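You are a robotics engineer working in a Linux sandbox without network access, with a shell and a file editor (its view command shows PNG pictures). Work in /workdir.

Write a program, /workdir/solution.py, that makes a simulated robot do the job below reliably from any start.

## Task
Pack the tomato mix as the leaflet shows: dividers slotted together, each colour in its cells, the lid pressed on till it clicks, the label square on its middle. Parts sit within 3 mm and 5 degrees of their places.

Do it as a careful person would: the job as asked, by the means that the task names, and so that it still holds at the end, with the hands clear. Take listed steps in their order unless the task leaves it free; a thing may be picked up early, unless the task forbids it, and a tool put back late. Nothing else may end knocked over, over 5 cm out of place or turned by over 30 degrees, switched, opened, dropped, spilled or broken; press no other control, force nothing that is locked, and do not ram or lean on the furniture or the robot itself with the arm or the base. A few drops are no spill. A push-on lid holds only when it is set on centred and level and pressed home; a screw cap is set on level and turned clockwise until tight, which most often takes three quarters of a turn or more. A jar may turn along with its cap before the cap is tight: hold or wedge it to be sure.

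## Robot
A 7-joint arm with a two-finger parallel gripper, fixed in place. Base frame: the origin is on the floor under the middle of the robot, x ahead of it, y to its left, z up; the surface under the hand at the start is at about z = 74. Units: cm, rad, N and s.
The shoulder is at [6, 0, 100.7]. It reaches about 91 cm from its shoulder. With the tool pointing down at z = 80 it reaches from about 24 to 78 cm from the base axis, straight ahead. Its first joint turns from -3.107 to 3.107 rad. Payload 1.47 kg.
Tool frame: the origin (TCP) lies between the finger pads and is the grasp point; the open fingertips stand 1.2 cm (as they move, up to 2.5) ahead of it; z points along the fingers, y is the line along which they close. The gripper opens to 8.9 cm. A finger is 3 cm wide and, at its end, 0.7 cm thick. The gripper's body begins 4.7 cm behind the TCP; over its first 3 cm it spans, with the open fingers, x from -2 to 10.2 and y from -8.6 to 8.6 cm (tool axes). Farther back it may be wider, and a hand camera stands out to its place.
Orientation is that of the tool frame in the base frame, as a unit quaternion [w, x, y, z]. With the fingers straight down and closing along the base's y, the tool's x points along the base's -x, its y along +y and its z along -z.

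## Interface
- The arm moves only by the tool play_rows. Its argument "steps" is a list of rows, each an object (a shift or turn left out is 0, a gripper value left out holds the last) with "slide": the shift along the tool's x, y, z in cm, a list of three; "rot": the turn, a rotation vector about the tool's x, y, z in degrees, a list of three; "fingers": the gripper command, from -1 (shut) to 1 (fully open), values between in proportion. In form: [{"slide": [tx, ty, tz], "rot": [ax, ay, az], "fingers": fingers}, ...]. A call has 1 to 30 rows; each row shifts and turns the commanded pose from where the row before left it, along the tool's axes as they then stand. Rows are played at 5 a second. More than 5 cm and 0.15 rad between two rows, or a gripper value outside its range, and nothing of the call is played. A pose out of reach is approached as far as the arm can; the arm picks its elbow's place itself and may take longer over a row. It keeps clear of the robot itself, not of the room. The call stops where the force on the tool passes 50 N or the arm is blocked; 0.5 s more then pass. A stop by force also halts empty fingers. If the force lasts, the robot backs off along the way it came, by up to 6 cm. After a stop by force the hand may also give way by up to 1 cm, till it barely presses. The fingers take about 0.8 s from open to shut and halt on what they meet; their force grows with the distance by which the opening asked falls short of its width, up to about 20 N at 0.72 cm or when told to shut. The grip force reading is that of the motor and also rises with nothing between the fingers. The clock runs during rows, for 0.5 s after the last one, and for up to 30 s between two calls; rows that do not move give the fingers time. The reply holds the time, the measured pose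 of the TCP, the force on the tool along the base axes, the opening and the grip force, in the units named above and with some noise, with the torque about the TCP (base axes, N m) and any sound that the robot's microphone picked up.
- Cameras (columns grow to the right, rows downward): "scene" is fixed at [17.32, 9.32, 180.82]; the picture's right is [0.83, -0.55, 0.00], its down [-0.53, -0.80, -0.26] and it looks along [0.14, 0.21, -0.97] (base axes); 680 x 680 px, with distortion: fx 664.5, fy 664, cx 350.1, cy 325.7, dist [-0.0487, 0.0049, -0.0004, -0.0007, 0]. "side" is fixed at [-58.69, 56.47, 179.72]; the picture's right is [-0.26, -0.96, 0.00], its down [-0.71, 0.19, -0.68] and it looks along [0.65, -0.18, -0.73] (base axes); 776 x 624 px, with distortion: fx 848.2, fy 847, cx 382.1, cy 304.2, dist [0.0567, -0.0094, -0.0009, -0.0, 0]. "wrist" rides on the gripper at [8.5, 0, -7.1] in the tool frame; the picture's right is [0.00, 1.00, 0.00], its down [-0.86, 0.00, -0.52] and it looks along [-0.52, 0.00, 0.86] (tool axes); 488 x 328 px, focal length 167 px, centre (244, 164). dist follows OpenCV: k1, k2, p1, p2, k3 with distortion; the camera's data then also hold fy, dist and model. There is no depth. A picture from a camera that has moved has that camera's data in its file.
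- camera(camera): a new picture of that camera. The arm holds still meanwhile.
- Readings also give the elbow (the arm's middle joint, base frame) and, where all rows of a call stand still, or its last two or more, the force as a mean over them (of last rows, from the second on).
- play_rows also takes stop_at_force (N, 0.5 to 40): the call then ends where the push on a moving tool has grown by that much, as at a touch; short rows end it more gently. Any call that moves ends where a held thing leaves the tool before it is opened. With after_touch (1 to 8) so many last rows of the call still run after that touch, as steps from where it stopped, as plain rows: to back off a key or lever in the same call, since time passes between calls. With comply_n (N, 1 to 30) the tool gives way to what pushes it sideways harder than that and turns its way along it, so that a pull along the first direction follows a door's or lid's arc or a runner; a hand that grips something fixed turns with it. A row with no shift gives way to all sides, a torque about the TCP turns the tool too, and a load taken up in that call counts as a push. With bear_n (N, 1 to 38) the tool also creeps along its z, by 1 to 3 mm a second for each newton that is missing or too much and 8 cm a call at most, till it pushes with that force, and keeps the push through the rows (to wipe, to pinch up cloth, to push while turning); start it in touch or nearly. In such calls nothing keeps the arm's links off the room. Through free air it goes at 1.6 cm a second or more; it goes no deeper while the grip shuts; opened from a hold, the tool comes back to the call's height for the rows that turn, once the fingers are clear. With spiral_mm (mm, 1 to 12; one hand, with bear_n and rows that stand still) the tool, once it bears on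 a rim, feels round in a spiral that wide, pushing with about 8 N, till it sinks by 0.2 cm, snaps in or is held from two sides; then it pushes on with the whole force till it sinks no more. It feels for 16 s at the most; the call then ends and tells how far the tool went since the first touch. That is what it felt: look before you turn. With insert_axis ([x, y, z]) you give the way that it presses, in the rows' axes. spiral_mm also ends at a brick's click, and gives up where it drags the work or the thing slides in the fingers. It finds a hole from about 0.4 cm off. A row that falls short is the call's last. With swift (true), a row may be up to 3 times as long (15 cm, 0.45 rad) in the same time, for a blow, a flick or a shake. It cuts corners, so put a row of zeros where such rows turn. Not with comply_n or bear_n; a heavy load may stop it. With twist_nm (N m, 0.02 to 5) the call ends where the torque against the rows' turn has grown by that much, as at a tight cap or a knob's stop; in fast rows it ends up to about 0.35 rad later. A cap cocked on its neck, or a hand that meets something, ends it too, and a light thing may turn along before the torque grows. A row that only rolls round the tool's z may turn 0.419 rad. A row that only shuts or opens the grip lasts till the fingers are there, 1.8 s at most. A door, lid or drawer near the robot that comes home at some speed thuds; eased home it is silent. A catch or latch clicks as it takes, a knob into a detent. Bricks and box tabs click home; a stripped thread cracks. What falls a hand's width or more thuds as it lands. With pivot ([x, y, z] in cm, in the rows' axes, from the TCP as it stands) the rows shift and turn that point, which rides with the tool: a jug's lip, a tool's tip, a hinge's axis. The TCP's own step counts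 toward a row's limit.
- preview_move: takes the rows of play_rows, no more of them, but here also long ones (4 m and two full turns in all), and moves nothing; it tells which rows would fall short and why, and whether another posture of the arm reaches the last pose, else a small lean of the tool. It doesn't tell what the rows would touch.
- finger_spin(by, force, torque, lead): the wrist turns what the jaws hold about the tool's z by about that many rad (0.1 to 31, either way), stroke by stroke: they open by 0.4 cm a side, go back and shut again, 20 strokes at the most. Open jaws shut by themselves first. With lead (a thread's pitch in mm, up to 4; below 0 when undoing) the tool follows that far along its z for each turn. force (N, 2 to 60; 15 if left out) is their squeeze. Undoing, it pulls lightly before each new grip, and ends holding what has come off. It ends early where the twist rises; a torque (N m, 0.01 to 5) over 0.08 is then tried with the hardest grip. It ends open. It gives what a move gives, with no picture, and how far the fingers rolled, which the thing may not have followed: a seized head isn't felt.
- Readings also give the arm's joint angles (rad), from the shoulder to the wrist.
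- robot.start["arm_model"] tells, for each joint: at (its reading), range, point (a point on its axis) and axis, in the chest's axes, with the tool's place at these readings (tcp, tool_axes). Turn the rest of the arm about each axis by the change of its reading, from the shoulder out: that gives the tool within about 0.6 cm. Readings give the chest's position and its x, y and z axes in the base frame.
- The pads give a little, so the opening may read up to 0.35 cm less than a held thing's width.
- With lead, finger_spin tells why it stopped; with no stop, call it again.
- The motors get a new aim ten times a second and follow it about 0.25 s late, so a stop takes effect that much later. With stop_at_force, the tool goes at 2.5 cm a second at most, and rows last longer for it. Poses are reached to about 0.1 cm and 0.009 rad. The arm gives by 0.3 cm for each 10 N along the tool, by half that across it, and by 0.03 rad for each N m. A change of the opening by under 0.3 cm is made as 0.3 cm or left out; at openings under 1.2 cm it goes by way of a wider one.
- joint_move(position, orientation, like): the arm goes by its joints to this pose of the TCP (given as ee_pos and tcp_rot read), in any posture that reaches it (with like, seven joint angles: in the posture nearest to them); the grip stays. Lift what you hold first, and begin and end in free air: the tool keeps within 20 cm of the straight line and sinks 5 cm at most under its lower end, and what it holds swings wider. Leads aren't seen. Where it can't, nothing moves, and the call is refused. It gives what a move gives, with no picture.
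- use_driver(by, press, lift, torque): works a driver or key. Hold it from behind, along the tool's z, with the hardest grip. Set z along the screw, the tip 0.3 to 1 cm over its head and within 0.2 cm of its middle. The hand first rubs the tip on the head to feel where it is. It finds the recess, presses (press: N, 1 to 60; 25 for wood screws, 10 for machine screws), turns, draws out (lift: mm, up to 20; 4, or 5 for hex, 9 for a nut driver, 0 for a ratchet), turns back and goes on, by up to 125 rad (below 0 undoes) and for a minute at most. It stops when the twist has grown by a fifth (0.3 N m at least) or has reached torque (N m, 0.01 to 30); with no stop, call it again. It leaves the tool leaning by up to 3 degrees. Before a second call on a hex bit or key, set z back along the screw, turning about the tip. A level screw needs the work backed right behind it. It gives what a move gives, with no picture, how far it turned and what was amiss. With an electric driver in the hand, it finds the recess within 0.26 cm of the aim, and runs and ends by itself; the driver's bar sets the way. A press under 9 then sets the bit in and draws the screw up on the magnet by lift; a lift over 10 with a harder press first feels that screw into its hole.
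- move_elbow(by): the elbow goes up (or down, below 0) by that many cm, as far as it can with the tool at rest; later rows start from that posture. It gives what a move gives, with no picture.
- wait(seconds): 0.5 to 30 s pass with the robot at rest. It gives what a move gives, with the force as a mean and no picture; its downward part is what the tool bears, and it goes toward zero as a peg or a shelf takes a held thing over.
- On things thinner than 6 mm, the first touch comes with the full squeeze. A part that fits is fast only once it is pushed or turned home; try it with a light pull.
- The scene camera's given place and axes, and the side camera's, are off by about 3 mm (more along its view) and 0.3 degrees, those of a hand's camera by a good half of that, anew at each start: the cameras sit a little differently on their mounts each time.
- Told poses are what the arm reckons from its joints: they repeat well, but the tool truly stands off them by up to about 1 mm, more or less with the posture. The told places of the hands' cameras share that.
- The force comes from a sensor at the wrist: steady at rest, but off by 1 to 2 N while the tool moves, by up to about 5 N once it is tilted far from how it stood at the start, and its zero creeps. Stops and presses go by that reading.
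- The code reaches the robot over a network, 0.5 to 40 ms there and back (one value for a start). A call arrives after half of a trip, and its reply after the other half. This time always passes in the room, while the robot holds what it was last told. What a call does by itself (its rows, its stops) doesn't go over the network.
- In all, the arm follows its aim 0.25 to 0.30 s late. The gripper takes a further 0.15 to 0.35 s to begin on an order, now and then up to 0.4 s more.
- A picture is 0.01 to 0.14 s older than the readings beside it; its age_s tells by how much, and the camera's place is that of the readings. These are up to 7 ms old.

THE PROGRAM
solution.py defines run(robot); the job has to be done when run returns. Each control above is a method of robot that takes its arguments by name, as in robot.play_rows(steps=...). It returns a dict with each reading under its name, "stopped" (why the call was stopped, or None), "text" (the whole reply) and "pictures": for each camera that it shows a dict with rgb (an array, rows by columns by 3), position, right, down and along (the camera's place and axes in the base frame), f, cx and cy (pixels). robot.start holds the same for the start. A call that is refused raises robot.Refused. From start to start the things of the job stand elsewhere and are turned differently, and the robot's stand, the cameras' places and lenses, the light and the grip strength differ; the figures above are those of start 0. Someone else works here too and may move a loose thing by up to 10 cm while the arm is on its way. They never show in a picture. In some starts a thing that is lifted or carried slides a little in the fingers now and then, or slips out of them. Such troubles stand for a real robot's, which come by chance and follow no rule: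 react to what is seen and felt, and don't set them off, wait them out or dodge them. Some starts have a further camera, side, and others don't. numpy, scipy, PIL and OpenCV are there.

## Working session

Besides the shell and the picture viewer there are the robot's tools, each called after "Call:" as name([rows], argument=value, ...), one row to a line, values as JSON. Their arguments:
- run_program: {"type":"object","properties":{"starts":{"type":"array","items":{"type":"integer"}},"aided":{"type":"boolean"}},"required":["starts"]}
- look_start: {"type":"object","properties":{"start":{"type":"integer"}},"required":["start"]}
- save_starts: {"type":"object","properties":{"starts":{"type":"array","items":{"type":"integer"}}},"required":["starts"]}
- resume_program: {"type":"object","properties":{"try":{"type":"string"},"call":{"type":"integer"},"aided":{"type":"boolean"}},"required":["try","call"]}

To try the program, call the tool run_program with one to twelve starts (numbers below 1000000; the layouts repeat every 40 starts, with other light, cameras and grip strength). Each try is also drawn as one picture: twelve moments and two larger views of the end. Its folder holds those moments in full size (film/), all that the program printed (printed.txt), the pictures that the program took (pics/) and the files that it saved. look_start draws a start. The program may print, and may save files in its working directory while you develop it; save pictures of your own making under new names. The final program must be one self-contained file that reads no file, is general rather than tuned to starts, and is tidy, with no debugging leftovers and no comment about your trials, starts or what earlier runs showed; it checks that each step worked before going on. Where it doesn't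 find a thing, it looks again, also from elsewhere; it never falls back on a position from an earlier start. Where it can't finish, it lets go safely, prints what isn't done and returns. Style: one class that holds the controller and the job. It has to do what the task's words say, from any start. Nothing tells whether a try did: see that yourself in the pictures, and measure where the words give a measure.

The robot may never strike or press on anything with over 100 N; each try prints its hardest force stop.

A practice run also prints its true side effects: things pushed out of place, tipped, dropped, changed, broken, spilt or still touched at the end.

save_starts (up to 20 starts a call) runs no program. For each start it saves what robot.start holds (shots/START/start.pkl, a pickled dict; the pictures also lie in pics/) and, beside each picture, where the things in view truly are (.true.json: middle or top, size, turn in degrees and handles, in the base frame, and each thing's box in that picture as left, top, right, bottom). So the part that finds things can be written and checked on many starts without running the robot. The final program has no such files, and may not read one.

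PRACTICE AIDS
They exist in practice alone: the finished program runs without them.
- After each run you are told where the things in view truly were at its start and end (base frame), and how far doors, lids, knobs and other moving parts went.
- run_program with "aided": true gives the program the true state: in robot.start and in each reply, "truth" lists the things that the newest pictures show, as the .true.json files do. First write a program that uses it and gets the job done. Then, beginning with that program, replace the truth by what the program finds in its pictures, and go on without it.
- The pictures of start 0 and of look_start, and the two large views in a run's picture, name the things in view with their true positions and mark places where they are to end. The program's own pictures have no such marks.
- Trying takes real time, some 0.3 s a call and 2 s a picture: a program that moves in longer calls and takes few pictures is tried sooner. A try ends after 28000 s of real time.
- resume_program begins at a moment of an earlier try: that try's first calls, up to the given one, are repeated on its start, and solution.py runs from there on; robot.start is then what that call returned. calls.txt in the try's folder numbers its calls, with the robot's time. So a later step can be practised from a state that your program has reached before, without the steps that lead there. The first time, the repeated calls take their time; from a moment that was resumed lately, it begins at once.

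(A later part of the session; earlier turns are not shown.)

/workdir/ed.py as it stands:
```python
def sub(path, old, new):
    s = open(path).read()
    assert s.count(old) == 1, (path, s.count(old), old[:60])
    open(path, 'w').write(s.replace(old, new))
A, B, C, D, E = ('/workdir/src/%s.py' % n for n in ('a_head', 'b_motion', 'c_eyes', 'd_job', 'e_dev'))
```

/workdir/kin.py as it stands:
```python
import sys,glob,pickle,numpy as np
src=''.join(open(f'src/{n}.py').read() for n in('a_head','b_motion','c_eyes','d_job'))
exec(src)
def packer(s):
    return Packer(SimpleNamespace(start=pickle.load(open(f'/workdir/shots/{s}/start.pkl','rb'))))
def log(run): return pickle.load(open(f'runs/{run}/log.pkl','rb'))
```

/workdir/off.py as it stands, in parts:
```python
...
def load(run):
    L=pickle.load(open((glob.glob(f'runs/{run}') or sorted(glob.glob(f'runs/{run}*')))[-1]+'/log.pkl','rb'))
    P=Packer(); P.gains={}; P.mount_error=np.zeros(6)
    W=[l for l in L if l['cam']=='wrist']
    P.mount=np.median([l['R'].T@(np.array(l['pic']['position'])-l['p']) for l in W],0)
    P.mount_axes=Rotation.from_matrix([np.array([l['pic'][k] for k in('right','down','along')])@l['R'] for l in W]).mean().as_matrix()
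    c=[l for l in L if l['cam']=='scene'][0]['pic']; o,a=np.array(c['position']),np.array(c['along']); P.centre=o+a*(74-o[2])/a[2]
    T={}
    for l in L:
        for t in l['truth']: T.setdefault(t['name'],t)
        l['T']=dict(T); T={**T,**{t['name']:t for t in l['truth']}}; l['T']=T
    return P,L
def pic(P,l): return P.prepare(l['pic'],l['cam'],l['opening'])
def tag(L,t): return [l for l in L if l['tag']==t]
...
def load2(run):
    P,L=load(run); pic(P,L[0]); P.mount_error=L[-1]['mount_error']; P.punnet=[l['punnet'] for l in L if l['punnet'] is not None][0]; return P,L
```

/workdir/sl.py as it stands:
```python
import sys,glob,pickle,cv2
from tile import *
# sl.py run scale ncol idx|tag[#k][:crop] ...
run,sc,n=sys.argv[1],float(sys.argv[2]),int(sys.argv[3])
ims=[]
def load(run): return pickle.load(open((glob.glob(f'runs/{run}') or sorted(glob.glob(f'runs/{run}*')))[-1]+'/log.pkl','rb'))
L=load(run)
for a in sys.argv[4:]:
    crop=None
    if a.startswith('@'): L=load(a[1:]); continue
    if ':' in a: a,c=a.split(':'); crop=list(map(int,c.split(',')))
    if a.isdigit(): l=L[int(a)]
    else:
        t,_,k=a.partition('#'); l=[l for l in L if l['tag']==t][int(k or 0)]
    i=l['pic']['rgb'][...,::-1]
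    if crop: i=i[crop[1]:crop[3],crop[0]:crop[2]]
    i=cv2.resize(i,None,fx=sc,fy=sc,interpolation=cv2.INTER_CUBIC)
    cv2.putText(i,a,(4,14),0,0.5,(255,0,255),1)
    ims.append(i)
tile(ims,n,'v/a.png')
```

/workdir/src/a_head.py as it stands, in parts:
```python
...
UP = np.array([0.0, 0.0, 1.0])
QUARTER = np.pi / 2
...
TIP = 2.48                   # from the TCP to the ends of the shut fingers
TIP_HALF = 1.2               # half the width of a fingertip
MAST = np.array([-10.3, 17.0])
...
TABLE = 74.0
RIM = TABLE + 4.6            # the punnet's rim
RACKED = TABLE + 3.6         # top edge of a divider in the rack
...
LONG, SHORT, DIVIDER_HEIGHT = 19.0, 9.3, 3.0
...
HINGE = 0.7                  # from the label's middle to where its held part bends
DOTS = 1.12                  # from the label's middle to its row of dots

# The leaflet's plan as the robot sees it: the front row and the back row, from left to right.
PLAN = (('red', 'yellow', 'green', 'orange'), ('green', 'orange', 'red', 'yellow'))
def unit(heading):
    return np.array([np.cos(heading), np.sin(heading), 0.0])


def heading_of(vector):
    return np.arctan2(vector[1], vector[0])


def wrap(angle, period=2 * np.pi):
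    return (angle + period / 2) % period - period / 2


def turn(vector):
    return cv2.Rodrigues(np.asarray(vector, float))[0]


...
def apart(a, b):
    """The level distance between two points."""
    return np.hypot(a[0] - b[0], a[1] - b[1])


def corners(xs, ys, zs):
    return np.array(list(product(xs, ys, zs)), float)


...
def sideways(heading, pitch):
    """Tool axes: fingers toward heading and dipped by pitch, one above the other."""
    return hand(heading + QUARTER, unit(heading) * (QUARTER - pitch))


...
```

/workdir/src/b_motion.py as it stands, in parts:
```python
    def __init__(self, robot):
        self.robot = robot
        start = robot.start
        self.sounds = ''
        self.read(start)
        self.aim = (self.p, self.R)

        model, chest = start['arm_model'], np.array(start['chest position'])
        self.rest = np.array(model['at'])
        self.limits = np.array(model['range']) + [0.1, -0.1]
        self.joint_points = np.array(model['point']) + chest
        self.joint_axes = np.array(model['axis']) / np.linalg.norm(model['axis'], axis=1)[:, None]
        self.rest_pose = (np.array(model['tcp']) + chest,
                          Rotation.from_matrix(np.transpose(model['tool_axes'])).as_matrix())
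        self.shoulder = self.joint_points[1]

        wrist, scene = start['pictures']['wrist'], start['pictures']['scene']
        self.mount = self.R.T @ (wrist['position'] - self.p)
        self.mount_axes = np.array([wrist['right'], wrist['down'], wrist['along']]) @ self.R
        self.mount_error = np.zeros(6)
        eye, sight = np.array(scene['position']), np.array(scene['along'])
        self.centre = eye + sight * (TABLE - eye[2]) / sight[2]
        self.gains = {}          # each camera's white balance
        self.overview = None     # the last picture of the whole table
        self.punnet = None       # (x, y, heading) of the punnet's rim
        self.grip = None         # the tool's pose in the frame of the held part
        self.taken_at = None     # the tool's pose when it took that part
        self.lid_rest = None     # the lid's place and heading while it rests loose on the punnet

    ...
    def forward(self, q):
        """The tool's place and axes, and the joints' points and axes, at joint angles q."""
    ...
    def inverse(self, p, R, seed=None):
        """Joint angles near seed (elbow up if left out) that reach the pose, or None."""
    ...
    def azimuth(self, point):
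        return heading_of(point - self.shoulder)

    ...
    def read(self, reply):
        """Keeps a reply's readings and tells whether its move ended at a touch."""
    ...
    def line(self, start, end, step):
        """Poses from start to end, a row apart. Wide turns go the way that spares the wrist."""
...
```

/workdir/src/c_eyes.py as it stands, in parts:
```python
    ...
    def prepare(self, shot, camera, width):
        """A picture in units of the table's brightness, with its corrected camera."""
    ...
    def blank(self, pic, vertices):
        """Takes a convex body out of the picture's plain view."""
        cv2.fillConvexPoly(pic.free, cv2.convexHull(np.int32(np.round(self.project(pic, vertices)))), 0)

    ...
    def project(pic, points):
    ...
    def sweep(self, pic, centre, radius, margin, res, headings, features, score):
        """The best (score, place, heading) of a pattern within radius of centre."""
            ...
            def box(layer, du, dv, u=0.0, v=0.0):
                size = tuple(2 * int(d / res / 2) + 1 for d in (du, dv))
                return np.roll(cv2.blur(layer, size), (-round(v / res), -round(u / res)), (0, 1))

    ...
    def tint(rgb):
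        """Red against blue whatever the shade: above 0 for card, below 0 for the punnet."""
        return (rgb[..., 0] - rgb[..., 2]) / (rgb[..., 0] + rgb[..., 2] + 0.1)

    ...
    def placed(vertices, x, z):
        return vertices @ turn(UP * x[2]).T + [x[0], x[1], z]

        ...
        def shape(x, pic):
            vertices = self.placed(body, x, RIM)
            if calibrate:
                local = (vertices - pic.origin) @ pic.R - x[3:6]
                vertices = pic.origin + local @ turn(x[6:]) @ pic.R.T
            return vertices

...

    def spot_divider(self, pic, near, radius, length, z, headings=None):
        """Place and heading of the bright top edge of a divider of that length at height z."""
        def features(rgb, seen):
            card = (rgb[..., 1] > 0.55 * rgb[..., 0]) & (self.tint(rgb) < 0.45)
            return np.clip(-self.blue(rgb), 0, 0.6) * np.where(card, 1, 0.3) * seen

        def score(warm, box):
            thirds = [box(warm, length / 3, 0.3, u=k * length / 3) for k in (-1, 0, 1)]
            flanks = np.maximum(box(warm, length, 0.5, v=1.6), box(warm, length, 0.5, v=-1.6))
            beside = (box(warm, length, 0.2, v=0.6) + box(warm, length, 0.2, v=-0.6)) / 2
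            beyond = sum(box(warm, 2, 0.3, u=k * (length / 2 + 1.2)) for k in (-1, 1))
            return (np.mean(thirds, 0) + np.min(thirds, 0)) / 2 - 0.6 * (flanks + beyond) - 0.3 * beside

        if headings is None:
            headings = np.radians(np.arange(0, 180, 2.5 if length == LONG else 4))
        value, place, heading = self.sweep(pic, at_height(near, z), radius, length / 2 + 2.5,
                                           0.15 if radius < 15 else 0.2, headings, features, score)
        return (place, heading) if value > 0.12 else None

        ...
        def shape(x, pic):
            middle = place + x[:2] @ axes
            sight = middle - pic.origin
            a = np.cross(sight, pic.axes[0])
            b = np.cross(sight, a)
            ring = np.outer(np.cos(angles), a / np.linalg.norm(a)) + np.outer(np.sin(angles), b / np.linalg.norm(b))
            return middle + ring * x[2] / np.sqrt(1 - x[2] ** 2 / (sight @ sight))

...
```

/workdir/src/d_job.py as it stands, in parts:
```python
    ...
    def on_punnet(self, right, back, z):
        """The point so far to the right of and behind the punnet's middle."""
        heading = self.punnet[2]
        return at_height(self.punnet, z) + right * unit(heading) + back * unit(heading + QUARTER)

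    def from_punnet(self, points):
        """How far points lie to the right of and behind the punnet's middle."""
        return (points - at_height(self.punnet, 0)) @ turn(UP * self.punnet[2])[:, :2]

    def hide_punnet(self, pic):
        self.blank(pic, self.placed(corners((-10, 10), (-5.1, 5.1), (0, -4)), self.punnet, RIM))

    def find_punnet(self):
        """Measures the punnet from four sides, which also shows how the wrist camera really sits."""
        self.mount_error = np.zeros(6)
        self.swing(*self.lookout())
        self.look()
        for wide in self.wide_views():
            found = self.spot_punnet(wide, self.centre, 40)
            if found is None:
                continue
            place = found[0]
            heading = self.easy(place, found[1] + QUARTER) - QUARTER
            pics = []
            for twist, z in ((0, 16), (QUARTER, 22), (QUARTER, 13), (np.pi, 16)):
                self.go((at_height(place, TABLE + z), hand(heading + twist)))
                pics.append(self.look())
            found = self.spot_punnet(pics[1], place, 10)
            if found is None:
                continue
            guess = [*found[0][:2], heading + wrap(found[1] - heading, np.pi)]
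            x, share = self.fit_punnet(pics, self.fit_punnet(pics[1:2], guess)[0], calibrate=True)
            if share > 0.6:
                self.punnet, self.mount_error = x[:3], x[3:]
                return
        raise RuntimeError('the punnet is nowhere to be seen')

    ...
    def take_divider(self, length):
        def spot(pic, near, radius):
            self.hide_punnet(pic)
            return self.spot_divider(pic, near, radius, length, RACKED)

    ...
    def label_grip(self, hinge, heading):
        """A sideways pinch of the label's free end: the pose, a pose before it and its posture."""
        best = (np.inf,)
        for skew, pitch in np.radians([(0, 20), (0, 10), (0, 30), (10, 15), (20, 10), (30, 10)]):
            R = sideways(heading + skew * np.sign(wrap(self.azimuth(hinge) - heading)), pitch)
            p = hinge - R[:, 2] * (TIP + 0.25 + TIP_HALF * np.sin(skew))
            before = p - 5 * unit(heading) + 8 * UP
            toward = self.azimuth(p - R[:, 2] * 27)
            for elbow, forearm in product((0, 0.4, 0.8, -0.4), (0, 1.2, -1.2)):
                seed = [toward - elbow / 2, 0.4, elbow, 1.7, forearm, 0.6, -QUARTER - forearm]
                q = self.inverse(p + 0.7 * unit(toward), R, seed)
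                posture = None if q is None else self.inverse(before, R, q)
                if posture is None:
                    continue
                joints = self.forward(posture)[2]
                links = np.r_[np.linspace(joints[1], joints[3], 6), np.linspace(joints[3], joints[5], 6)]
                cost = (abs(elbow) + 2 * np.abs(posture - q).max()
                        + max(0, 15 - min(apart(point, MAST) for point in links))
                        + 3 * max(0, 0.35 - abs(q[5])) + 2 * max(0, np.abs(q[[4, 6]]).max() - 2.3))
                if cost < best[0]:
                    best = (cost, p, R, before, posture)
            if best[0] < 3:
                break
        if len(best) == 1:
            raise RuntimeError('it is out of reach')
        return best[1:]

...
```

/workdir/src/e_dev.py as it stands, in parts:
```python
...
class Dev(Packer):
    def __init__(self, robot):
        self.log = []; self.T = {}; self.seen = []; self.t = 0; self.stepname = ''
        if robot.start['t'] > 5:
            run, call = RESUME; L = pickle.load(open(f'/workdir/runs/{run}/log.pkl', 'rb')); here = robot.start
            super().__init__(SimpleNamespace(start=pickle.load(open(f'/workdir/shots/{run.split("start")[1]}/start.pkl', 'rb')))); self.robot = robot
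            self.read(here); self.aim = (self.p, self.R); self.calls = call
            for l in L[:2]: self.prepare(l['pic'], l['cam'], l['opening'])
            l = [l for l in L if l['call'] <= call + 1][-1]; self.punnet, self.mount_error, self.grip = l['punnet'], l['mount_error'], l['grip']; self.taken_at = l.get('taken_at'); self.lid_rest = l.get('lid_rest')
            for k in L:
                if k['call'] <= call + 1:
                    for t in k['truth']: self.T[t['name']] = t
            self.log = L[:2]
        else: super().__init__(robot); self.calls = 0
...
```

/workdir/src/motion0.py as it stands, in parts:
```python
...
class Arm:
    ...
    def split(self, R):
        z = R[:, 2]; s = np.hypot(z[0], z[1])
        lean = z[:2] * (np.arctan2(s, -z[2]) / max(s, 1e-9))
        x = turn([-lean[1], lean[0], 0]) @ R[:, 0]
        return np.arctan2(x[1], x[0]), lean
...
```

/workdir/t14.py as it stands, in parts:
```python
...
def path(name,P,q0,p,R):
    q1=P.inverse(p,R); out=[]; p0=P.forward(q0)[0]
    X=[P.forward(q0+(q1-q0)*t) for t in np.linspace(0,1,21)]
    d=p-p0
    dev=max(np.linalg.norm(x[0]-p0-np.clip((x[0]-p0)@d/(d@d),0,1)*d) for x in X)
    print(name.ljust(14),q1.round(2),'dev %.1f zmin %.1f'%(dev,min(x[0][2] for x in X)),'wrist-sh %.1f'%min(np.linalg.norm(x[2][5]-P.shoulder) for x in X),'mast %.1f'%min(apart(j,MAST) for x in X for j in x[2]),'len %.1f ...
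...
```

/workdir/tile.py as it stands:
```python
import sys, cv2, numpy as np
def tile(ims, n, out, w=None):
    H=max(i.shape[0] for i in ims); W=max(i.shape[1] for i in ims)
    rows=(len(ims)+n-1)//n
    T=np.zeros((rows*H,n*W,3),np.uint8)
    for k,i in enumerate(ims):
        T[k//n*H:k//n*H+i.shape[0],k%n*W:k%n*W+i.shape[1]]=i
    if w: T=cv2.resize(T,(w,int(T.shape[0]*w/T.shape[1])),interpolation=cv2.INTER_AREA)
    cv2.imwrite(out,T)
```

```bash
cd /workdir && python3 - <<'EOF'
exec(open('off.py').read())
P,L=load2('047_start30')
for i,l in enumerate(L[6:13]): print(i+6,l['tag'],l['cam'],l['p'].round(1),l['call'])
w=pic(P,L[1]); P.hide_punnet(w)
f=P.spot_divider(w,P.on_punnet(0,0,TABLE),52,LONG,RACKED); print(f)
outline=corners((-9.5,9.5),(-1,1),(0,)); P.blank(w,P.placed(outline,[*f[0][:2],f[1]],f[0][2]))
g=P.spot_divider(w,P.on_punnet(0,0,TABLE),52,SHORT,RACKED); print(g,P.from_punnet(g[0]))
im=L[1]['pic']['rgb'][...,::-1].copy()
uv=P.project(w,[g[0]-4.6*unit(g[1]),g[0]+4.6*unit(g[1])]).astype(int); cv2.line(im,tuple(map(int,uv[0])),tuple(map(int,uv[1])),(255,0,255),2)
b=cv2.imread(sorted(glob.glob('runs/047_start36/film/*'))[-2])
tile([im,cv2.resize(b,None,fx=680/b.shape[0],fy=680/b.shape[0])],2,'v/a.png')
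print([ (t['name'],t['centre'],t['yaw'],t['size']) for t in L[1]['truth'] if 'leaf' in t['name']])
EOF
ls runs/047_start36/film; sed -n '298,306p' runs/047_start36/calls.txt | cut -c1-220
```

```text
6 close_in wrist [ 44.1 -27.6  86. ] 22
7 insert_divider wrist [45.4  2.6 84.1] 31
8 divider_is_in wrist [45.5  2.6 86.4] 44
9 divider_is_in wrist [40.7  7.2 84.5] 50
10 wide_views scene [ 22.2 -28.7 105.7] 54
11 close_in wrist [ 43.1 -21.2  83.6] 58
12 insert_divider wrist [45.7  7.3 84.6] 66
(array([ 44.01908077, -27.54170184,  77.6       ]), np.float64(1.0471975511965976))
(array([82.74792697, 11.01773997, 77.6       ]), np.float64(1.1868238913561442)) [-8.5409187  37.25926338]
[]
00_0s.png
01_19s.png
02_48s.png
03_75s.png
04_99s.png
05_127s.png
06_152s.png
07_190s.png
08_238s.png
09_297s.png
10_374s.png
11_455s.png
298 420.3 s camera
299 422.0 s play_rows
300 423.6 s play_rows
301 425.0 s play_rows
302 425.8 s play_rows
303 426.6 s play_rows
304 427.7 s play_rows
305 428.7 s play_rows
306 431.3 s play_rows
```

View /workdir/v/a.png

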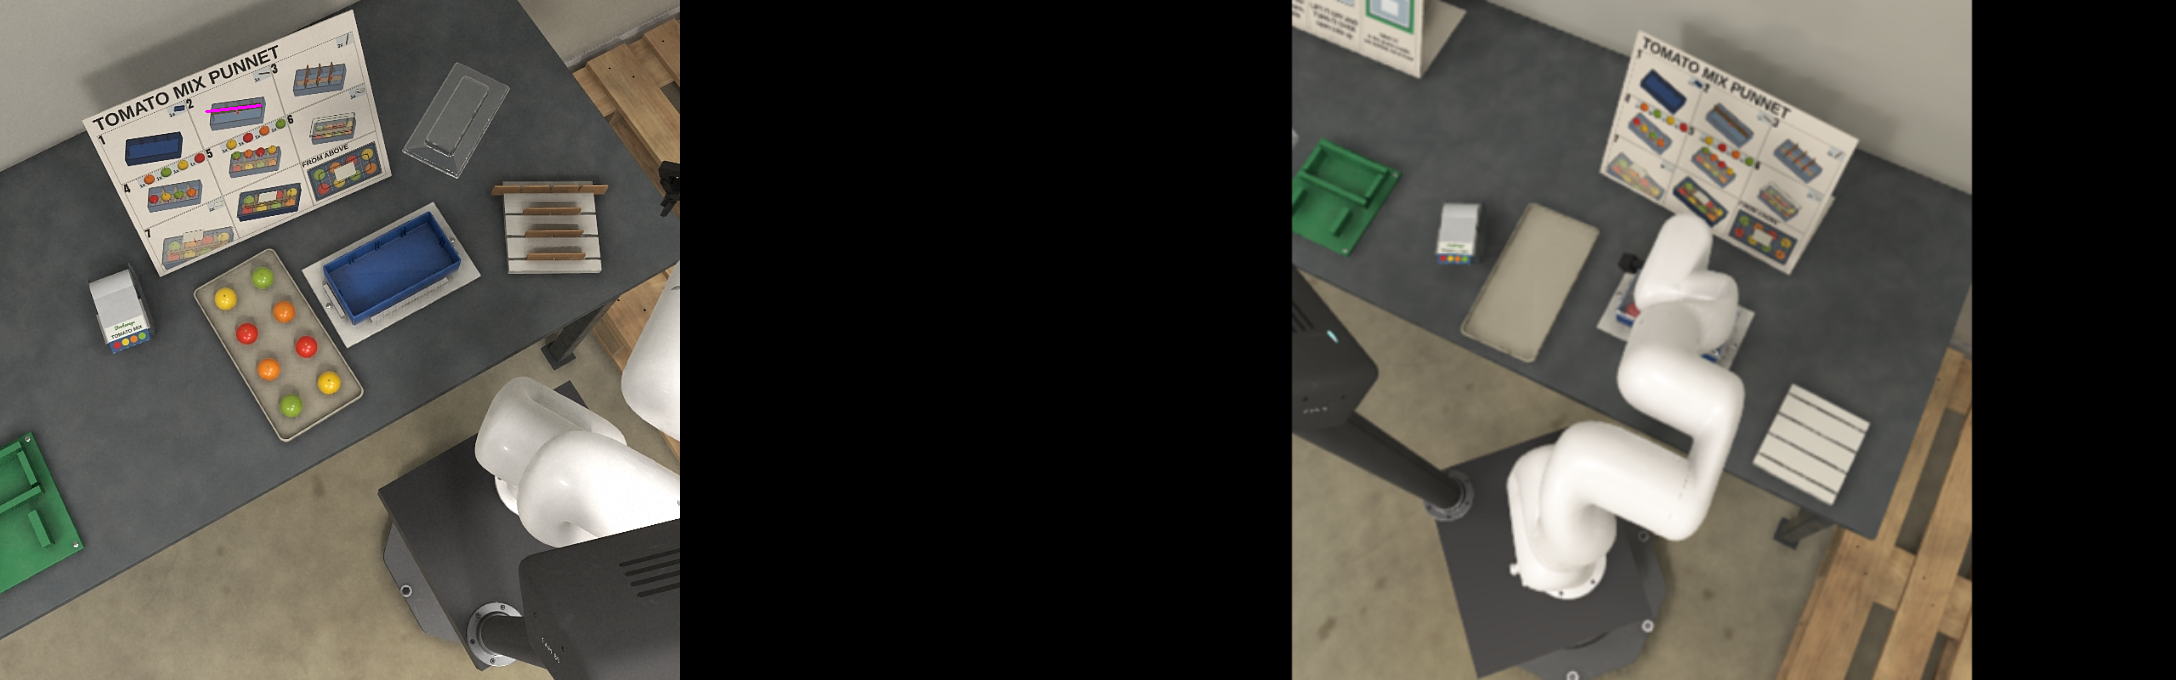

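```bash
cd /workdir && cat > /tmp/t.py <<'EOF'
import sys,json,glob; sys.path.insert(0,'/workdir')
exec(open('/workdir/kin.py').read())
rows={}
for s in range(40):
    T={}
    for f in glob.glob(f'/workdir/shots/{s}/pics/*.true.json'):
        t=json.load(open(f)); t=t if isinstance(t,list) else t['things']
        for x in t: T.setdefault((x['name'],tuple(x['centre'])),x)
    pu=[x for x in T.values() if x['name']=='cell punnet']
    if not pu: continue
    pu=pu[0]; h=np.radians(pu['yaw'])
    for x in T.values():
        d=(np.array(x['centre'])-pu['centre'])@turn(UP*h)
        rows.setdefault(x['name'],[]).append([*d,np.degrees(wrap(np.radians(x['yaw'])-h,np.pi)),*x['size']])
np.set_printoptions(suppress=True,linewidth=200)
for n,r in rows.items():
    r=np.array(r); print(n,len(r),r.min(0).round(1),r.max(0).round(1))
EOF
python3 /tmp/t.py
```

```text
long divider 30 [ 23.6  -4.6  -0.5 -29.   19.    0.2   3. ] [33.9  3.7 -0.5 31.  19.   0.2  3. ]
short divider 90 [ 22.8 -16.5  -0.5 -29.    9.3   0.2   3. ] [34.9 -0.1 -0.5 31.   9.3  0.2  3. ]
cocktail tomato 240 [-31.6 -15.   -0.6 -90.    3.6   3.4   3.2] [-17.3  22.1  -0.6  89.    3.6   3.4   3.2]
tomato label 30 [-44.5  -8.5   4.4 -34.    6.    4.2   0. ] [-36.8  12.6   4.4  34.    6.    4.2   0. ]
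domed lid 30 [  1.2   9.7  -1.6 -52.   20.5  10.8   2.1] [36.1 25.4 -1.6 89.  20.5 10.8  2.1]
cell punnet 30 [ 0.   0.   0.   0.  19.8 10.   4. ] [ 0.   0.   0.   0.  19.8 10.   4. ]
pulp tray 9 [-25.5  -3.8  -1.9 -10.   15.   29.    1.4] [-21.7   3.3  -1.9   9.   15.   29.    1.4]
divider rack 17 [ 24.5 -10.6  -1.9 -29.   15.   16.    1.5] [33.2 -3.5 -1.9 31.  15.  16.   1.5]
leaflet 4 [-4.2 28.8 10.7 -5.  42.  19.3 26.5] [ 4.1 36.6 10.7  5.  42.  19.3 26.5]
```

```bash
cd /workdir && cat > /tmp/e1.py <<'EOF'
import sys; sys.path.insert(0,'/workdir')
from ed import *
sub(A,'''DOTS = 1.12                  # from the label's middle to its row of dots
''','''DOTS = 1.12                  # from the label's middle to its row of dots
LEAFLET = (42.0, 13.5, 26.5)  # width, and how far back and up it reaches from its foot
''')
sub(C,'''    def spot_divider(self, pic, near, radius, length, z, headings=None):''','''    def spot_leaflet(self, pic):
        """The corners of the leaflet, which leans back from its white foot behind the punnet."""
        width, depth, height = LEAFLET

        def score(white, box):
            beside = sum(box(white, 2, 3, u=k * (width / 2 + 2), v=1.5) for k in (-1, 1))
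            return box(white, width, 3, v=1.5) - box(white, width, 2, v=-1.5) - 0.2 * beside

        value, foot, heading = self.sweep(
            pic, self.on_punnet(0, 23, TABLE), 15, 25, 0.5, self.punnet[2] + np.radians(np.arange(-30, 31, 2)),
            lambda rgb, seen: (rgb.min(2) > 1.5) & seen, score)
        board = corners((-width / 2, width / 2), (0.04, 1), (0,))
        board[:, 1:] = board[:, 1:2] * [depth, height]
        return self.placed(board, [*foot[:2], heading], TABLE) if value > 0.3 else None

    def spot_divider(self, pic, near, radius, length, z, headings=None):''')
EOF
python3 /tmp/e1.py; cat > /tmp/t.py <<'EOF'
exec(open('/workdir/off.py').read())
seen={}
for r in sorted(glob.glob('runs/0[34]*_start*')):
    if glob.glob(r+'/log.pkl') and r.split('/')[1][:3] in ('031','032','033','034','035','036','042','047'): seen[int(r.split('start')[1])]=r.split('/')[1]
ims=[]
for s,r in sorted(seen.items()):
    try: P,L=load2(r)
    except Exception as e: print(r,'skip'); continue
    l=[l for l in L if l['cam']=='scene'][0]; w=pic(P,l)
    b=P.spot_leaflet(w)
    if b is None: print(r,None); continue
    uv=P.project(w,b); 
    M=cv2.getPerspectiveTransform(np.float32(uv),np.float32([[10,140],[10,10],[200,140],[200,10]]))
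    i=cv2.warpPerspective(l['pic']['rgb'][...,::-1],M,(210,150)); cv2.putText(i,str(s),(4,14),0,0.5,(255,0,255),1); ims.append(i)
print(len(ims)); tile(ims,7,'v/a.png')
EOF
python3 /tmp/t.py
```

```text
37
```

View /workdir/v/a.png

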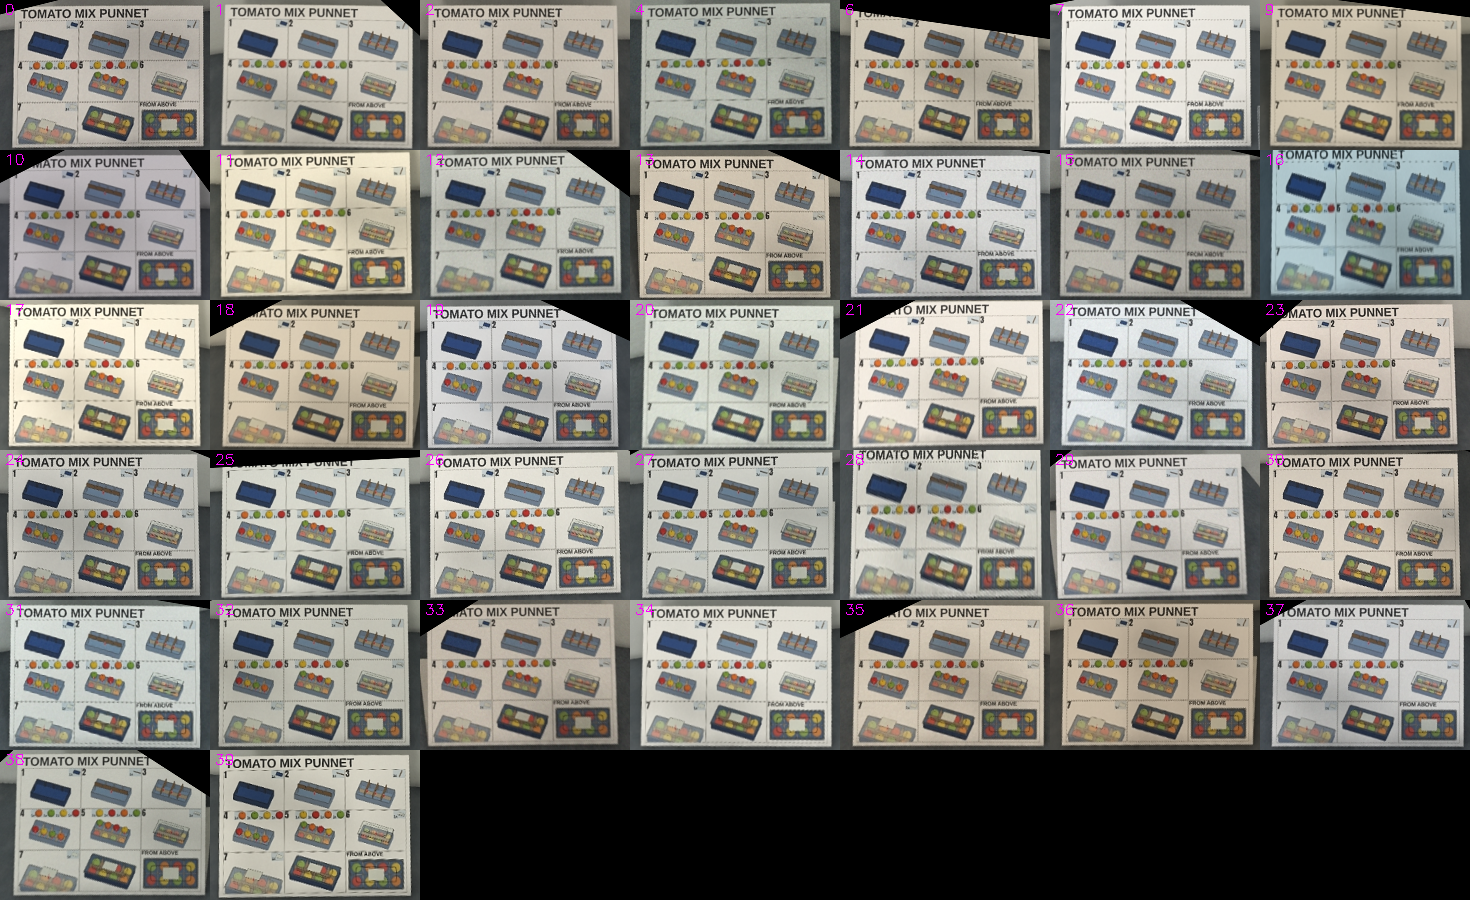

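```bash
cd /workdir && cat > /tmp/e1.py <<'EOF'
import sys,re; sys.path.insert(0,'/workdir')
from ed import *
sub(D,'''    def hide_punnet(self, pic):
        self.blank(pic, self.placed(corners((-10, 10), (-5.1, 5.1), (0, -4)), self.punnet, RIM))
''','''    def hide_lookalikes(self, pic):
        """What is packed already, and the leaflet's drawings, must not pass for parts."""
        self.blank(pic, self.placed(corners((-10, 10), (-5.1, 5.1), (0, -4)), self.punnet, RIM))
        if self.leaflet is not None:
            self.blank(pic, self.leaflet)
''')
s=open(D).read().replace('self.hide_punnet(pic)','self.hide_lookalikes(pic)'); open(D,'w').write(s)
sub(D,'''                self.punnet, self.mount_error = x[:3], x[3:]
''','''                self.punnet, self.mount_error = x[:3], x[3:]
                self.leaflet = self.spot_leaflet(wide)
''')
sub(B,'''        self.grip = None         # the tool''','''        self.leaflet = None      # its corners
        self.grip = None         # the tool''')
sub(E,"self.lid_rest = l.get('lid_rest')","self.lid_rest = l.get('lid_rest'); self.leaflet = self.spot_leaflet(self.prepare(L[1]['pic'], 'scene', 0))")
EOF
python3 /tmp/e1.py; sed -i 's/P.punnet=\[l/P.leaflet=None; P.punnet=[l/' off.py; grep -n -B1 -A3 'MISHAP at call 304' runs/047_start36/printed.txt | cut -c1-200; cat > /tmp/t.py <<'EOF'
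exec(open('/workdir/kin.py').read())
np.set_printoptions(suppress=True,linewidth=200,precision=1)
P=packer(36)
for q in ([1.2,0.7,0.4,2.7,-0.1,-1.5,-1.8],[1.2,1.0,0.3,2.4,-0.3,-1.6,-1.8]):
    p,R,pts,ax=P.forward(np.array(q)); print(p,R[:,2],'\n',pts)
print(P.limits.T)
EOF
python3 /tmp/t.py; python3 sl.py 047_start36 1 3 1 47 48; python3 -c "
import cv2
from tile import tile
tile([cv2.imread('shots/36/pics/000_side.png') if __import__('os').path.exists('shots/36/pics/000_side.png') else cv2.imread('runs/047_start36/film/00_0s.png'), cv2.imread('v/a.png')[:, :1170]],2,'v/a.png')"
```

```text
8-   label skew 30 pitch 10 [ 1.2  0.7  0.4  2.7 -0.1 -1.5 -1.8] [0.01 0.05 0.1 ]label: the arm stopped: stopped in row 2: the arm was blocked (forearm on something outside); the commanded pose is now
9:   MISHAP at call 304 log 49 [ 3.1 53.  82. ] [ 1.2  1.   0.3  2.4 -0.3 -1.6 -1.8]
10- seen None  => label (-3.05 -2.75 z86.4 y21 t61) lid (0.00 0.00 z79.0 y0 t0)
11-label: the arm fell short of its aim
12-   MISHAP at call 310 log 50 [36.6 32.4 89.4] [ 1.6  1.3 -1.7  1.7 -1.9 -1.6  3.1]
[ 2.6 48.2 86.9] [-0.1  1.  -0.2] 
 [[  6.    0.  100.7]
 [  6.    0.  100.7]
 [ 12.9  17.6 123.1]
 [ 12.3  21.8 120. ]
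 [  3.5  22.4  86. ]
 [  3.5  22.4  86. ]
 [  4.3  33.8  90.6]]
[ 4.6 52.8 82.6] [-0.1  1.  -0.1] 
 [[  6.    0.  100.7]
 [  6.    0.  100.7]
 [ 15.   23.  116.5]
 [ 14.5  26.1 112.3]
 [  5.8  27.3  78.3]
 [  5.8  27.3  78.3]
 [  6.7  38.   84.4]]
[[-3.  -1.9 -3.   0.  -3.  -1.6 -3. ]
 [ 3.   2.   3.   3.1  3.   3.   3. ]]
```

View /workdir/v/a.png

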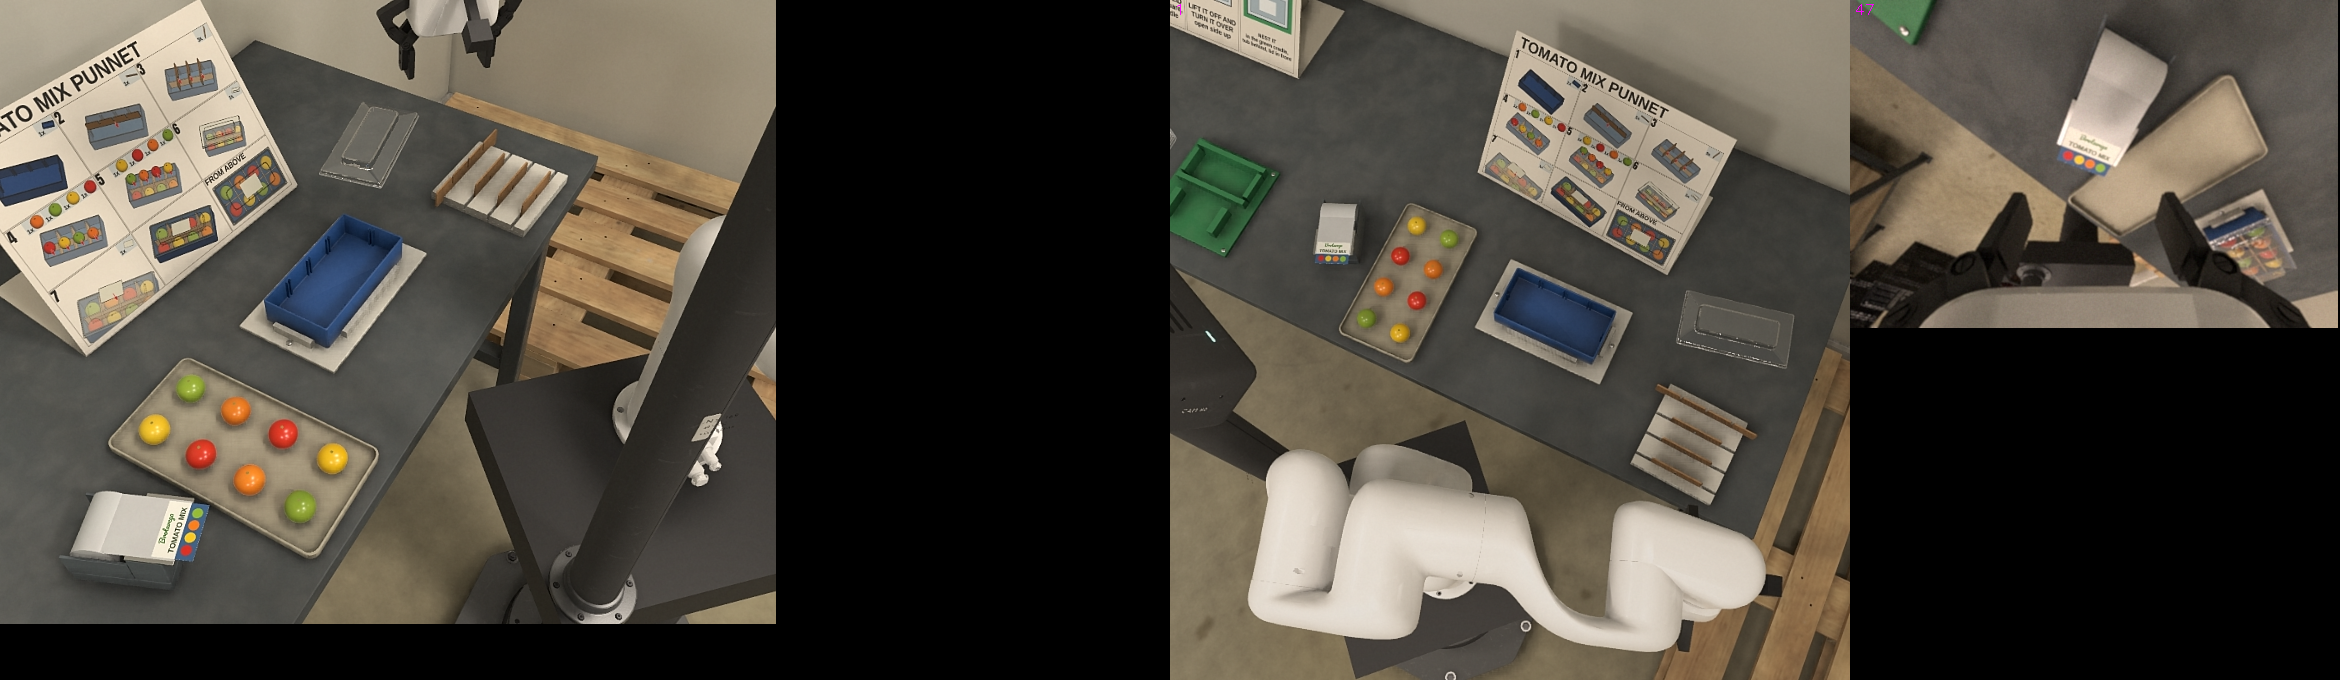

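```bash
cd /workdir && cat > /tmp/t.py <<'EOF'
import sys,json,glob; sys.path.insert(0,'/workdir')
exec(open('/workdir/kin.py').read())
np.set_printoptions(suppress=True,linewidth=200,precision=1)
for s in range(40):
    P=packer(s); T={}
    for f in glob.glob(f'/workdir/shots/{s}/pics/*.true.json'):
        t=json.load(open(f)); t=t if isinstance(t,list) else t['things']
        for x in t: T[x['name']]=x
    if 'tomato label' not in T:
        for r in glob.glob(f'runs/0[34]*_start{s}/log.pkl'):
            for l in pickle.load(open(r,'rb'))[:3]:
                for x in l['truth']: T.setdefault(x['name'],x)
    t=T['tomato label']; h=np.radians(t['yaw']); hinge=np.array(t['centre'])-HINGE*unit(h+QUARTER)
    p,R,b,post=P.label_grip(hinge,h+QUARTER); q=P.inverse(p,R,post); J=P.forward(q)[2]
    print(s,'skew %.0f pitch %.0f'%(np.degrees(wrap(heading_of(R[:,2])-h-QUARTER)),np.degrees(np.arcsin(-R[2,2]))),q,'wrist',J[5],'mast %.0f'%min(apart(x,MAST) for x in np.r_[np.linspace(J[1],J[3],6),np.linspace(J[3],J[5],6)]))
EOF
python3 /tmp/t.py
```

```text
0 skew 0 pitch 20 [ 1.4  1.   0.8  1.7 -1.8  1.7  0.8] wrist [-14.4  47.5  95.7] mast 17
1 skew 0 pitch 20 [ 1.5  0.9 -0.   1.5 -1.9  0.8  0.8] wrist [ 9.2 54.5 95.6] mast 17
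2 skew 0 pitch 20 [ 1.3  0.7 -0.   1.8 -1.6  1.1  0.9] wrist [21.  46.3 96.1] mast 21
3 skew 0 pitch 20 [ 0.7  0.8 -0.   2.4  0.4 -1.3 -1.5] wrist [27.8 19.6 83.2] mast 24
4 skew 10 pitch 15 [ 1.5  1.3  0.8  1.1 -2.2  1.5  0.5] wrist [-11.4  58.   91.8] mast 16
5 skew 0 pitch 30 [ 1.4  0.8  0.8  1.8 -1.7  1.5  0.8] wrist [-15.   45.1  99.4] mast 17
6 skew 0 pitch 20 [ 1.6  0.9 -0.   2.   0.3 -1.  -1.6] wrist [ 6.  41.  83.2] mast 16
7 skew 0 pitch 20 [ 1.3  1.1 -0.   1.1 -1.2  1.5  0.7] wrist [22.3 58.4 94.8] mast 20
8 skew 0 pitch 20 [ 1.3  1.  -0.   1.7  0.5 -0.8 -1.8] wrist [17.9 46.9 83.4] mast 20
9 skew 0 pitch 20 [ 1.3  0.7  0.4  1.9 -2.4  0.9  0.9] wrist [ 1.  47.9 96.2] mast 18
10 skew 0 pitch 20 [ 1.5  0.9 -0.   2.   0.2 -1.  -1.6] wrist [10.1 41.7 83.2] mast 18
11 skew 0 pitch 20 [ 1.4  1.2  0.8  1.9  0.6 -1.4 -2.3] wrist [-14.9  40.   85.2] mast 18
12 skew 0 pitch 20 [ 1.4  0.8 -0.   2.2  0.1 -1.1 -1.6] wrist [11.  36.7 83.2] mast 18
13 skew 0 pitch 20 [ 1.   0.8 -0.   2.3  0.5 -1.2 -1.6] wrist [25.2 28.8 83.2] mast 23
14 skew 0 pitch 20 [ 1.3  1.  -0.   1.8  0.2 -0.9 -1.6] wrist [17.7 45.  83.2] mast 20
15 skew 0 pitch 20 [ 1.6  0.8 -0.   1.6 -2.   0.8  0.9] wrist [ 4.5 52.6 96. ] mast 16
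16 skew 0 pitch 20 [ 1.4  0.6 -0.   2.  -1.3  1.3  1. ] wrist [15.5 44.6 96.4] mast 19
17 skew 0 pitch 30 [ 1.   0.5  0.8  2.2 -2.1  1.   0.8] wrist [ 1.3 39.3 99.6] mast 21
18 skew 0 pitch 20 [ 1.5  1.  -0.   1.6  0.8 -0.9 -1.9] wrist [ 7.4 50.  83.7] mast 17
19 skew 0 pitch 20 [ 1.   0.8 -0.   2.5  0.5 -1.3 -1.5] wrist [21.  24.4 83.2] mast 23
20 skew 0 pitch 20 [ 1.3  1.1  0.8  1.6 -2.1  1.5  0.7] wrist [-9.9 51.4 94.9] mast 18
21 skew 0 pitch 20 [ 1.4  0.7 -0.   1.8 -1.1  1.5  1. ] wrist [15.4 49.5 96.2] mast 19
22 skew 0 pitch 20 [ 1.6  0.9 -0.   1.5 -1.9  0.8  0.8] wrist [ 6.3 55.2 95.6] mast 16
23 skew 0 pitch 20 [ 1.6  0.4 -0.   2.4 -2.5  0.9  1.3] wrist [ 5.4 36.1 97.3] mast 16
24 skew 0 pitch 30 [ 2.1  0.2 -0.4  2.5 -2.4  0.6  1.3] wrist [  1.6  32.9 101. ] mast 13
25 skew 0 pitch 20 [ 1.4  1.   0.4  1.9  0.6 -1.1 -2.1] wrist [-1.3 44.8 84. ] mast 18
26 skew 0 pitch 20 [ 1.4  1.1  0.8  1.5 -1.8  1.8  0.8] wrist [-14.7  51.2  95.6] mast 16
27 skew 0 pitch 20 [ 1.4  0.8  0.4  1.7 -2.2  1.   0.8] wrist [-1.3 51.5 95.5] mast 18
28 skew 0 pitch 20 [ 1.4  1.   0.8  1.6 -1.8  1.8  0.8] wrist [-13.3  49.6  95.7] mast 17
29 skew 0 pitch 20 [ 1.2  0.9 -0.   1.9  1.4 -1.1 -1.9] wrist [21.9 41.6 83.6] mast 21
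30 skew 0 pitch 20 [ 1.1  0.7 -0.   1.9 -1.7  1.1  0.9] wrist [29.8 42.2 96.1] mast 23
31 skew 10 pitch 15 [ 0.   1.3 -0.   0.9 -1.6  1.   0.5] wrist [68.5  0.5 91.8] mast 24
32 skew 0 pitch 20 [ 1.4  0.8  0.4  1.8 -1.9  1.2  0.9] wrist [-1.4 48.5 95.8] mast 18
33 skew 0 pitch 20 [ 1.3  0.7 -0.   1.8 -1.3  1.3  0.9] wrist [17.8 48.9 96. ] mast 20
34 skew 0 pitch 20 [ 0.9  0.6  0.8  2.3 -2.3  1.2  1. ] wrist [ 3.8 36.9 96.3] mast 22
35 skew 0 pitch 20 [ 1.3  1.1  0.8  1.4 -1.8  1.8  0.8] wrist [-9.  54.7 95.3] mast 18
36 skew 30 pitch 10 [ 1.1  1.   0.4  2.4 -0.3 -1.5 -2. ] wrist [ 4.1 27.5 78.9] mast 18
37 skew 0 pitch 20 [ 0.5  0.8  0.   2.4 -0.1 -1.3 -1.6] wrist [31.6 15.1 83.2] mast 24
38 skew 0 pitch 20 [ 1.4  1.   0.4  1.5 -2.1  1.   0.7] wrist [ 0.4 55.4 94.9] mast 18
39 skew 0 pitch 10 [ 1.4  1.   0.8  1.8 -1.8  2.   1. ] wrist [-16.2  42.8  92.1] mast 17
```

```bash
cd /workdir && cat > /tmp/t2.py <<'EOF'
import sys,json,glob; sys.path.insert(0,'/workdir')
exec(open('/workdir/kin.py').read())
np.set_printoptions(suppress=True,linewidth=200,precision=1)
self=P=packer(36); h=np.radians(-22); heading=h+QUARTER; hinge=np.array([3.2,57.1,81])-HINGE*unit(heading)
out=[]
for skew, pitch in np.radians([(0, 20), (0, 10), (0, 30), (10, 15), (20, 10), (30, 10)]):
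    R = sideways(heading + skew * np.sign(wrap(self.azimuth(hinge) - heading)), pitch)
    p = hinge - R[:, 2] * (TIP + 0.25 + TIP_HALF * np.sin(skew))
    before = p - 5 * unit(heading) + 8 * UP
    toward = self.azimuth(p - R[:, 2] * 27)
    for elbow, forearm in product((0, 0.4, 0.8, 1.2,-0.4), (0, 1.2, -1.2,-2.4)):
        seed = [toward - elbow / 2, 0.4, elbow, 1.7, forearm, 0.6, -QUARTER - forearm]
        q = self.inverse(p + 0.7 * unit(toward), R, seed)
        posture = None if q is None else self.inverse(before, R, q)
        if posture is None: continue
        joints = self.forward(posture)[2]
        links = np.r_[np.linspace(joints[1], joints[3], 6), np.linspace(joints[3], joints[5], 6)]
        c=(abs(elbow),2 * np.abs(posture - q).max(),max(0, 15 - min(apart(point, MAST) for point in links)),3 * max(0, 0.35 - abs(q[5])),2 * max(0, np.abs(q[[4, 6]]).max() - 2.3), 2*max(0,82.5-self.forward(q)[2][5][2]))
        out.append((sum(c),np.degrees([skew,pitch]),forearm,np.array(c),q,joints[5]))
for o in sorted(out,key=lambda o:o[0])[:12]: print('%.1f'%o[0],*o[1:])
EOF
python3 /tmp/t2.py
```

```text
2.3 [ 0. 30.] -2.4 [1.2 0.9 0.  0.  0.1 0. ] [ 0.6  0.8  1.2  2.4 -2.4  1.2  0.7] [ -1.2  29.5 106.5]
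2.3 [ 0. 30.] -1.2 [1.2 0.9 0.  0.  0.1 0. ] [ 0.6  0.8  1.2  2.4 -2.4  1.2  0.7] [ -1.2  29.5 106.5]
3.5 [10. 15.] -2.4 [1.2 0.9 0.  0.  1.3 0. ] [ 0.5  1.   1.1  2.5 -3.   1.4  0.7] [ 2.9 24.5 97.5]
3.5 [10. 15.] -1.2 [1.2 0.9 0.  0.  1.3 0. ] [ 0.5  1.   1.1  2.5 -3.   1.4  0.7] [ 2.9 24.5 97.5]
4.3 [ 0. 30.] -1.2 [0.  0.7 3.6 0.  0.  0. ] [ 1.8  0.3 -0.   2.3 -2.2  0.7  1.1] [ -2.2  30.7 107.7]
4.3 [ 0. 30.] -2.4 [0.  0.7 3.6 0.  0.  0. ] [ 1.8  0.3 -0.   2.3 -2.2  0.7  1.1] [ -2.2  30.7 107.7]
4.7 [ 0. 20.] -2.4 [1.2 0.8 2.1 0.  0.6 0. ] [ 0.6  0.9  1.2  2.5 -2.6  1.4  0.7] [ -2.9  27.6 103.4]
4.7 [ 0. 20.] -1.2 [1.2 0.8 2.1 0.  0.6 0. ] [ 0.6  0.9  1.2  2.5 -2.6  1.4  0.7] [ -3.   27.7 103.5]
4.7 [ 0. 30.] -2.4 [0.4 0.8 3.5 0.  0.  0. ] [ 2.2  0.4 -0.4  2.3 -2.2  0.6  1.2] [ -2.2  30.6 107.7]
4.7 [ 0. 30.] -1.2 [0.4 0.8 3.5 0.  0.  0. ] [ 2.2  0.4 -0.4  2.3 -2.2  0.6  1.2] [ -2.2  30.6 107.7]
4.8 [20. 10.] -2.4 [0.4 0.9 2.3 0.  1.2 0. ] [ 2.1  0.5 -0.4  2.5 -2.9  1.2  1.7] [  0.9  25.7 101.3]
4.8 [20. 10.] -1.2 [0.4 0.9 2.3 0.  1.2 0. ] [ 2.1  0.5 -0.4  2.5 -2.9  1.2  1.7] [  0.9  25.7 101.3]
```

```bash
cd /workdir && cat > /tmp/e1.py <<'EOF'
import sys,re; sys.path.insert(0,'/workdir')
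from ed import *
sub(D,'product((0, 0.4, 0.8, -0.4), (0, 1.2, -1.2))','product((0, 0.4, 0.8, 1.2, -0.4), (0, 1.2, -1.2))')
sub(D,'''                        + max(0, 15 - min(apart(point, MAST) for point in links))
''','''                        + max(0, 15 - min(apart(point, MAST) for point in links))
                        + 2 * max(0, TABLE + 8.5 - self.forward(q)[2][5, 2])
''')
EOF
python3 /tmp/e1.py; python3 /tmp/t.py | awk '!/skew 0 pitch 20/ || / 1\.2 +[0-9]\.[0-9] -/'; python3 -c "import scipy; print(scipy.__version__)"; cat > /tmp/t3.py <<'EOF'
exec(open('/workdir/off.py').read())
ims=[]
for r in ('047_start30','047_start36','047_start29','042_start6','047_start19','047_start34'):
    P,L=load2(r); l=tag(L,'close_in')[0]; p=pic(P,l)
    t=P.tint(cv2.GaussianBlur(p.rgb,(0,0),0.6))
    ims.append(l['pic']['rgb'][:230,60:430,::-1]); ims.append(cv2.applyColorMap(np.uint8(np.clip(t/0.6,0,1)*255),cv2.COLORMAP_JET)[:230,60:430])
tile(ims,4,'v/a.png')
EOF
python3 /tmp/t3.py
```

```text
4 skew 10 pitch 15 [ 1.5  1.3  0.8  1.1 -2.2  1.5  0.5] wrist [-11.4  58.   91.8] mast 16
5 skew 0 pitch 20 [ 1.2  1.3  1.2  1.8 -2.2  2.   0.7] wrist [-17.3  43.2  95.1] mast 20
17 skew 0 pitch 20 [ 0.6  1.   1.2  2.3 -2.5  1.6  0.7] wrist [-0.1 36.3 95. ] mast 22
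24 skew 0 pitch 30 [ 2.1  0.2 -0.4  2.5 -2.4  0.6  1.3] wrist [  1.6  32.9 101. ] mast 13
29 skew 0 pitch 20 [ 1.2  0.9 -0.   1.9  1.4 -1.1 -1.9] wrist [21.9 41.6 83.6] mast 21
31 skew 10 pitch 15 [ 0.   1.3 -0.   0.9 -1.6  1.   0.5] wrist [68.5  0.5 91.8] mast 24
36 skew 0 pitch 30 [ 0.4  1.5  1.4  2.5 -2.7  1.6  0.2] wrist [ 1.2 32.4 96. ] mast 19
39 skew 0 pitch 20 [ 1.1  1.2  1.2  1.9 -2.1  2.1  0.9] wrist [-13.9  42.8  95.9] mast 21
1.16.1
```

```bash
cd /workdir && python3 - <<'EOF'
import sys; sys.path.insert(0,'/workdir')
from ed import *
sub(D,'cost = (abs(elbow) + 2 *','cost = (max(abs(elbow), 3 * elbow - 1.6) + 2 *')
EOF
python3 /tmp/t.py | awk '!/skew 0 pitch 20/ || /^(5|17|39|36) /'
```

```text
4 skew 10 pitch 15 [ 1.5  1.3  0.8  1.1 -2.2  1.5  0.5] wrist [-11.4  58.   91.8] mast 16
5 skew 0 pitch 20 [ 1.2  1.3  1.2  1.8 -2.2  2.   0.7] wrist [-17.3  43.2  95.1] mast 20
17 skew 0 pitch 30 [ 1.   0.5  0.8  2.2 -2.1  1.   0.8] wrist [ 1.3 39.3 99.6] mast 21
24 skew 0 pitch 30 [ 2.1  0.2 -0.4  2.5 -2.4  0.6  1.3] wrist [  1.6  32.9 101. ] mast 13
31 skew 10 pitch 15 [ 0.   1.3 -0.   0.9 -1.6  1.   0.5] wrist [68.5  0.5 91.8] mast 24
36 skew 0 pitch 30 [ 0.4  1.5  1.4  2.5 -2.7  1.6  0.2] wrist [ 1.2 32.4 96. ] mast 19
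39 skew 0 pitch 20 [ 1.1  1.2  1.2  1.9 -2.1  2.1  0.9] wrist [-13.9  42.8  95.9] mast 21
```

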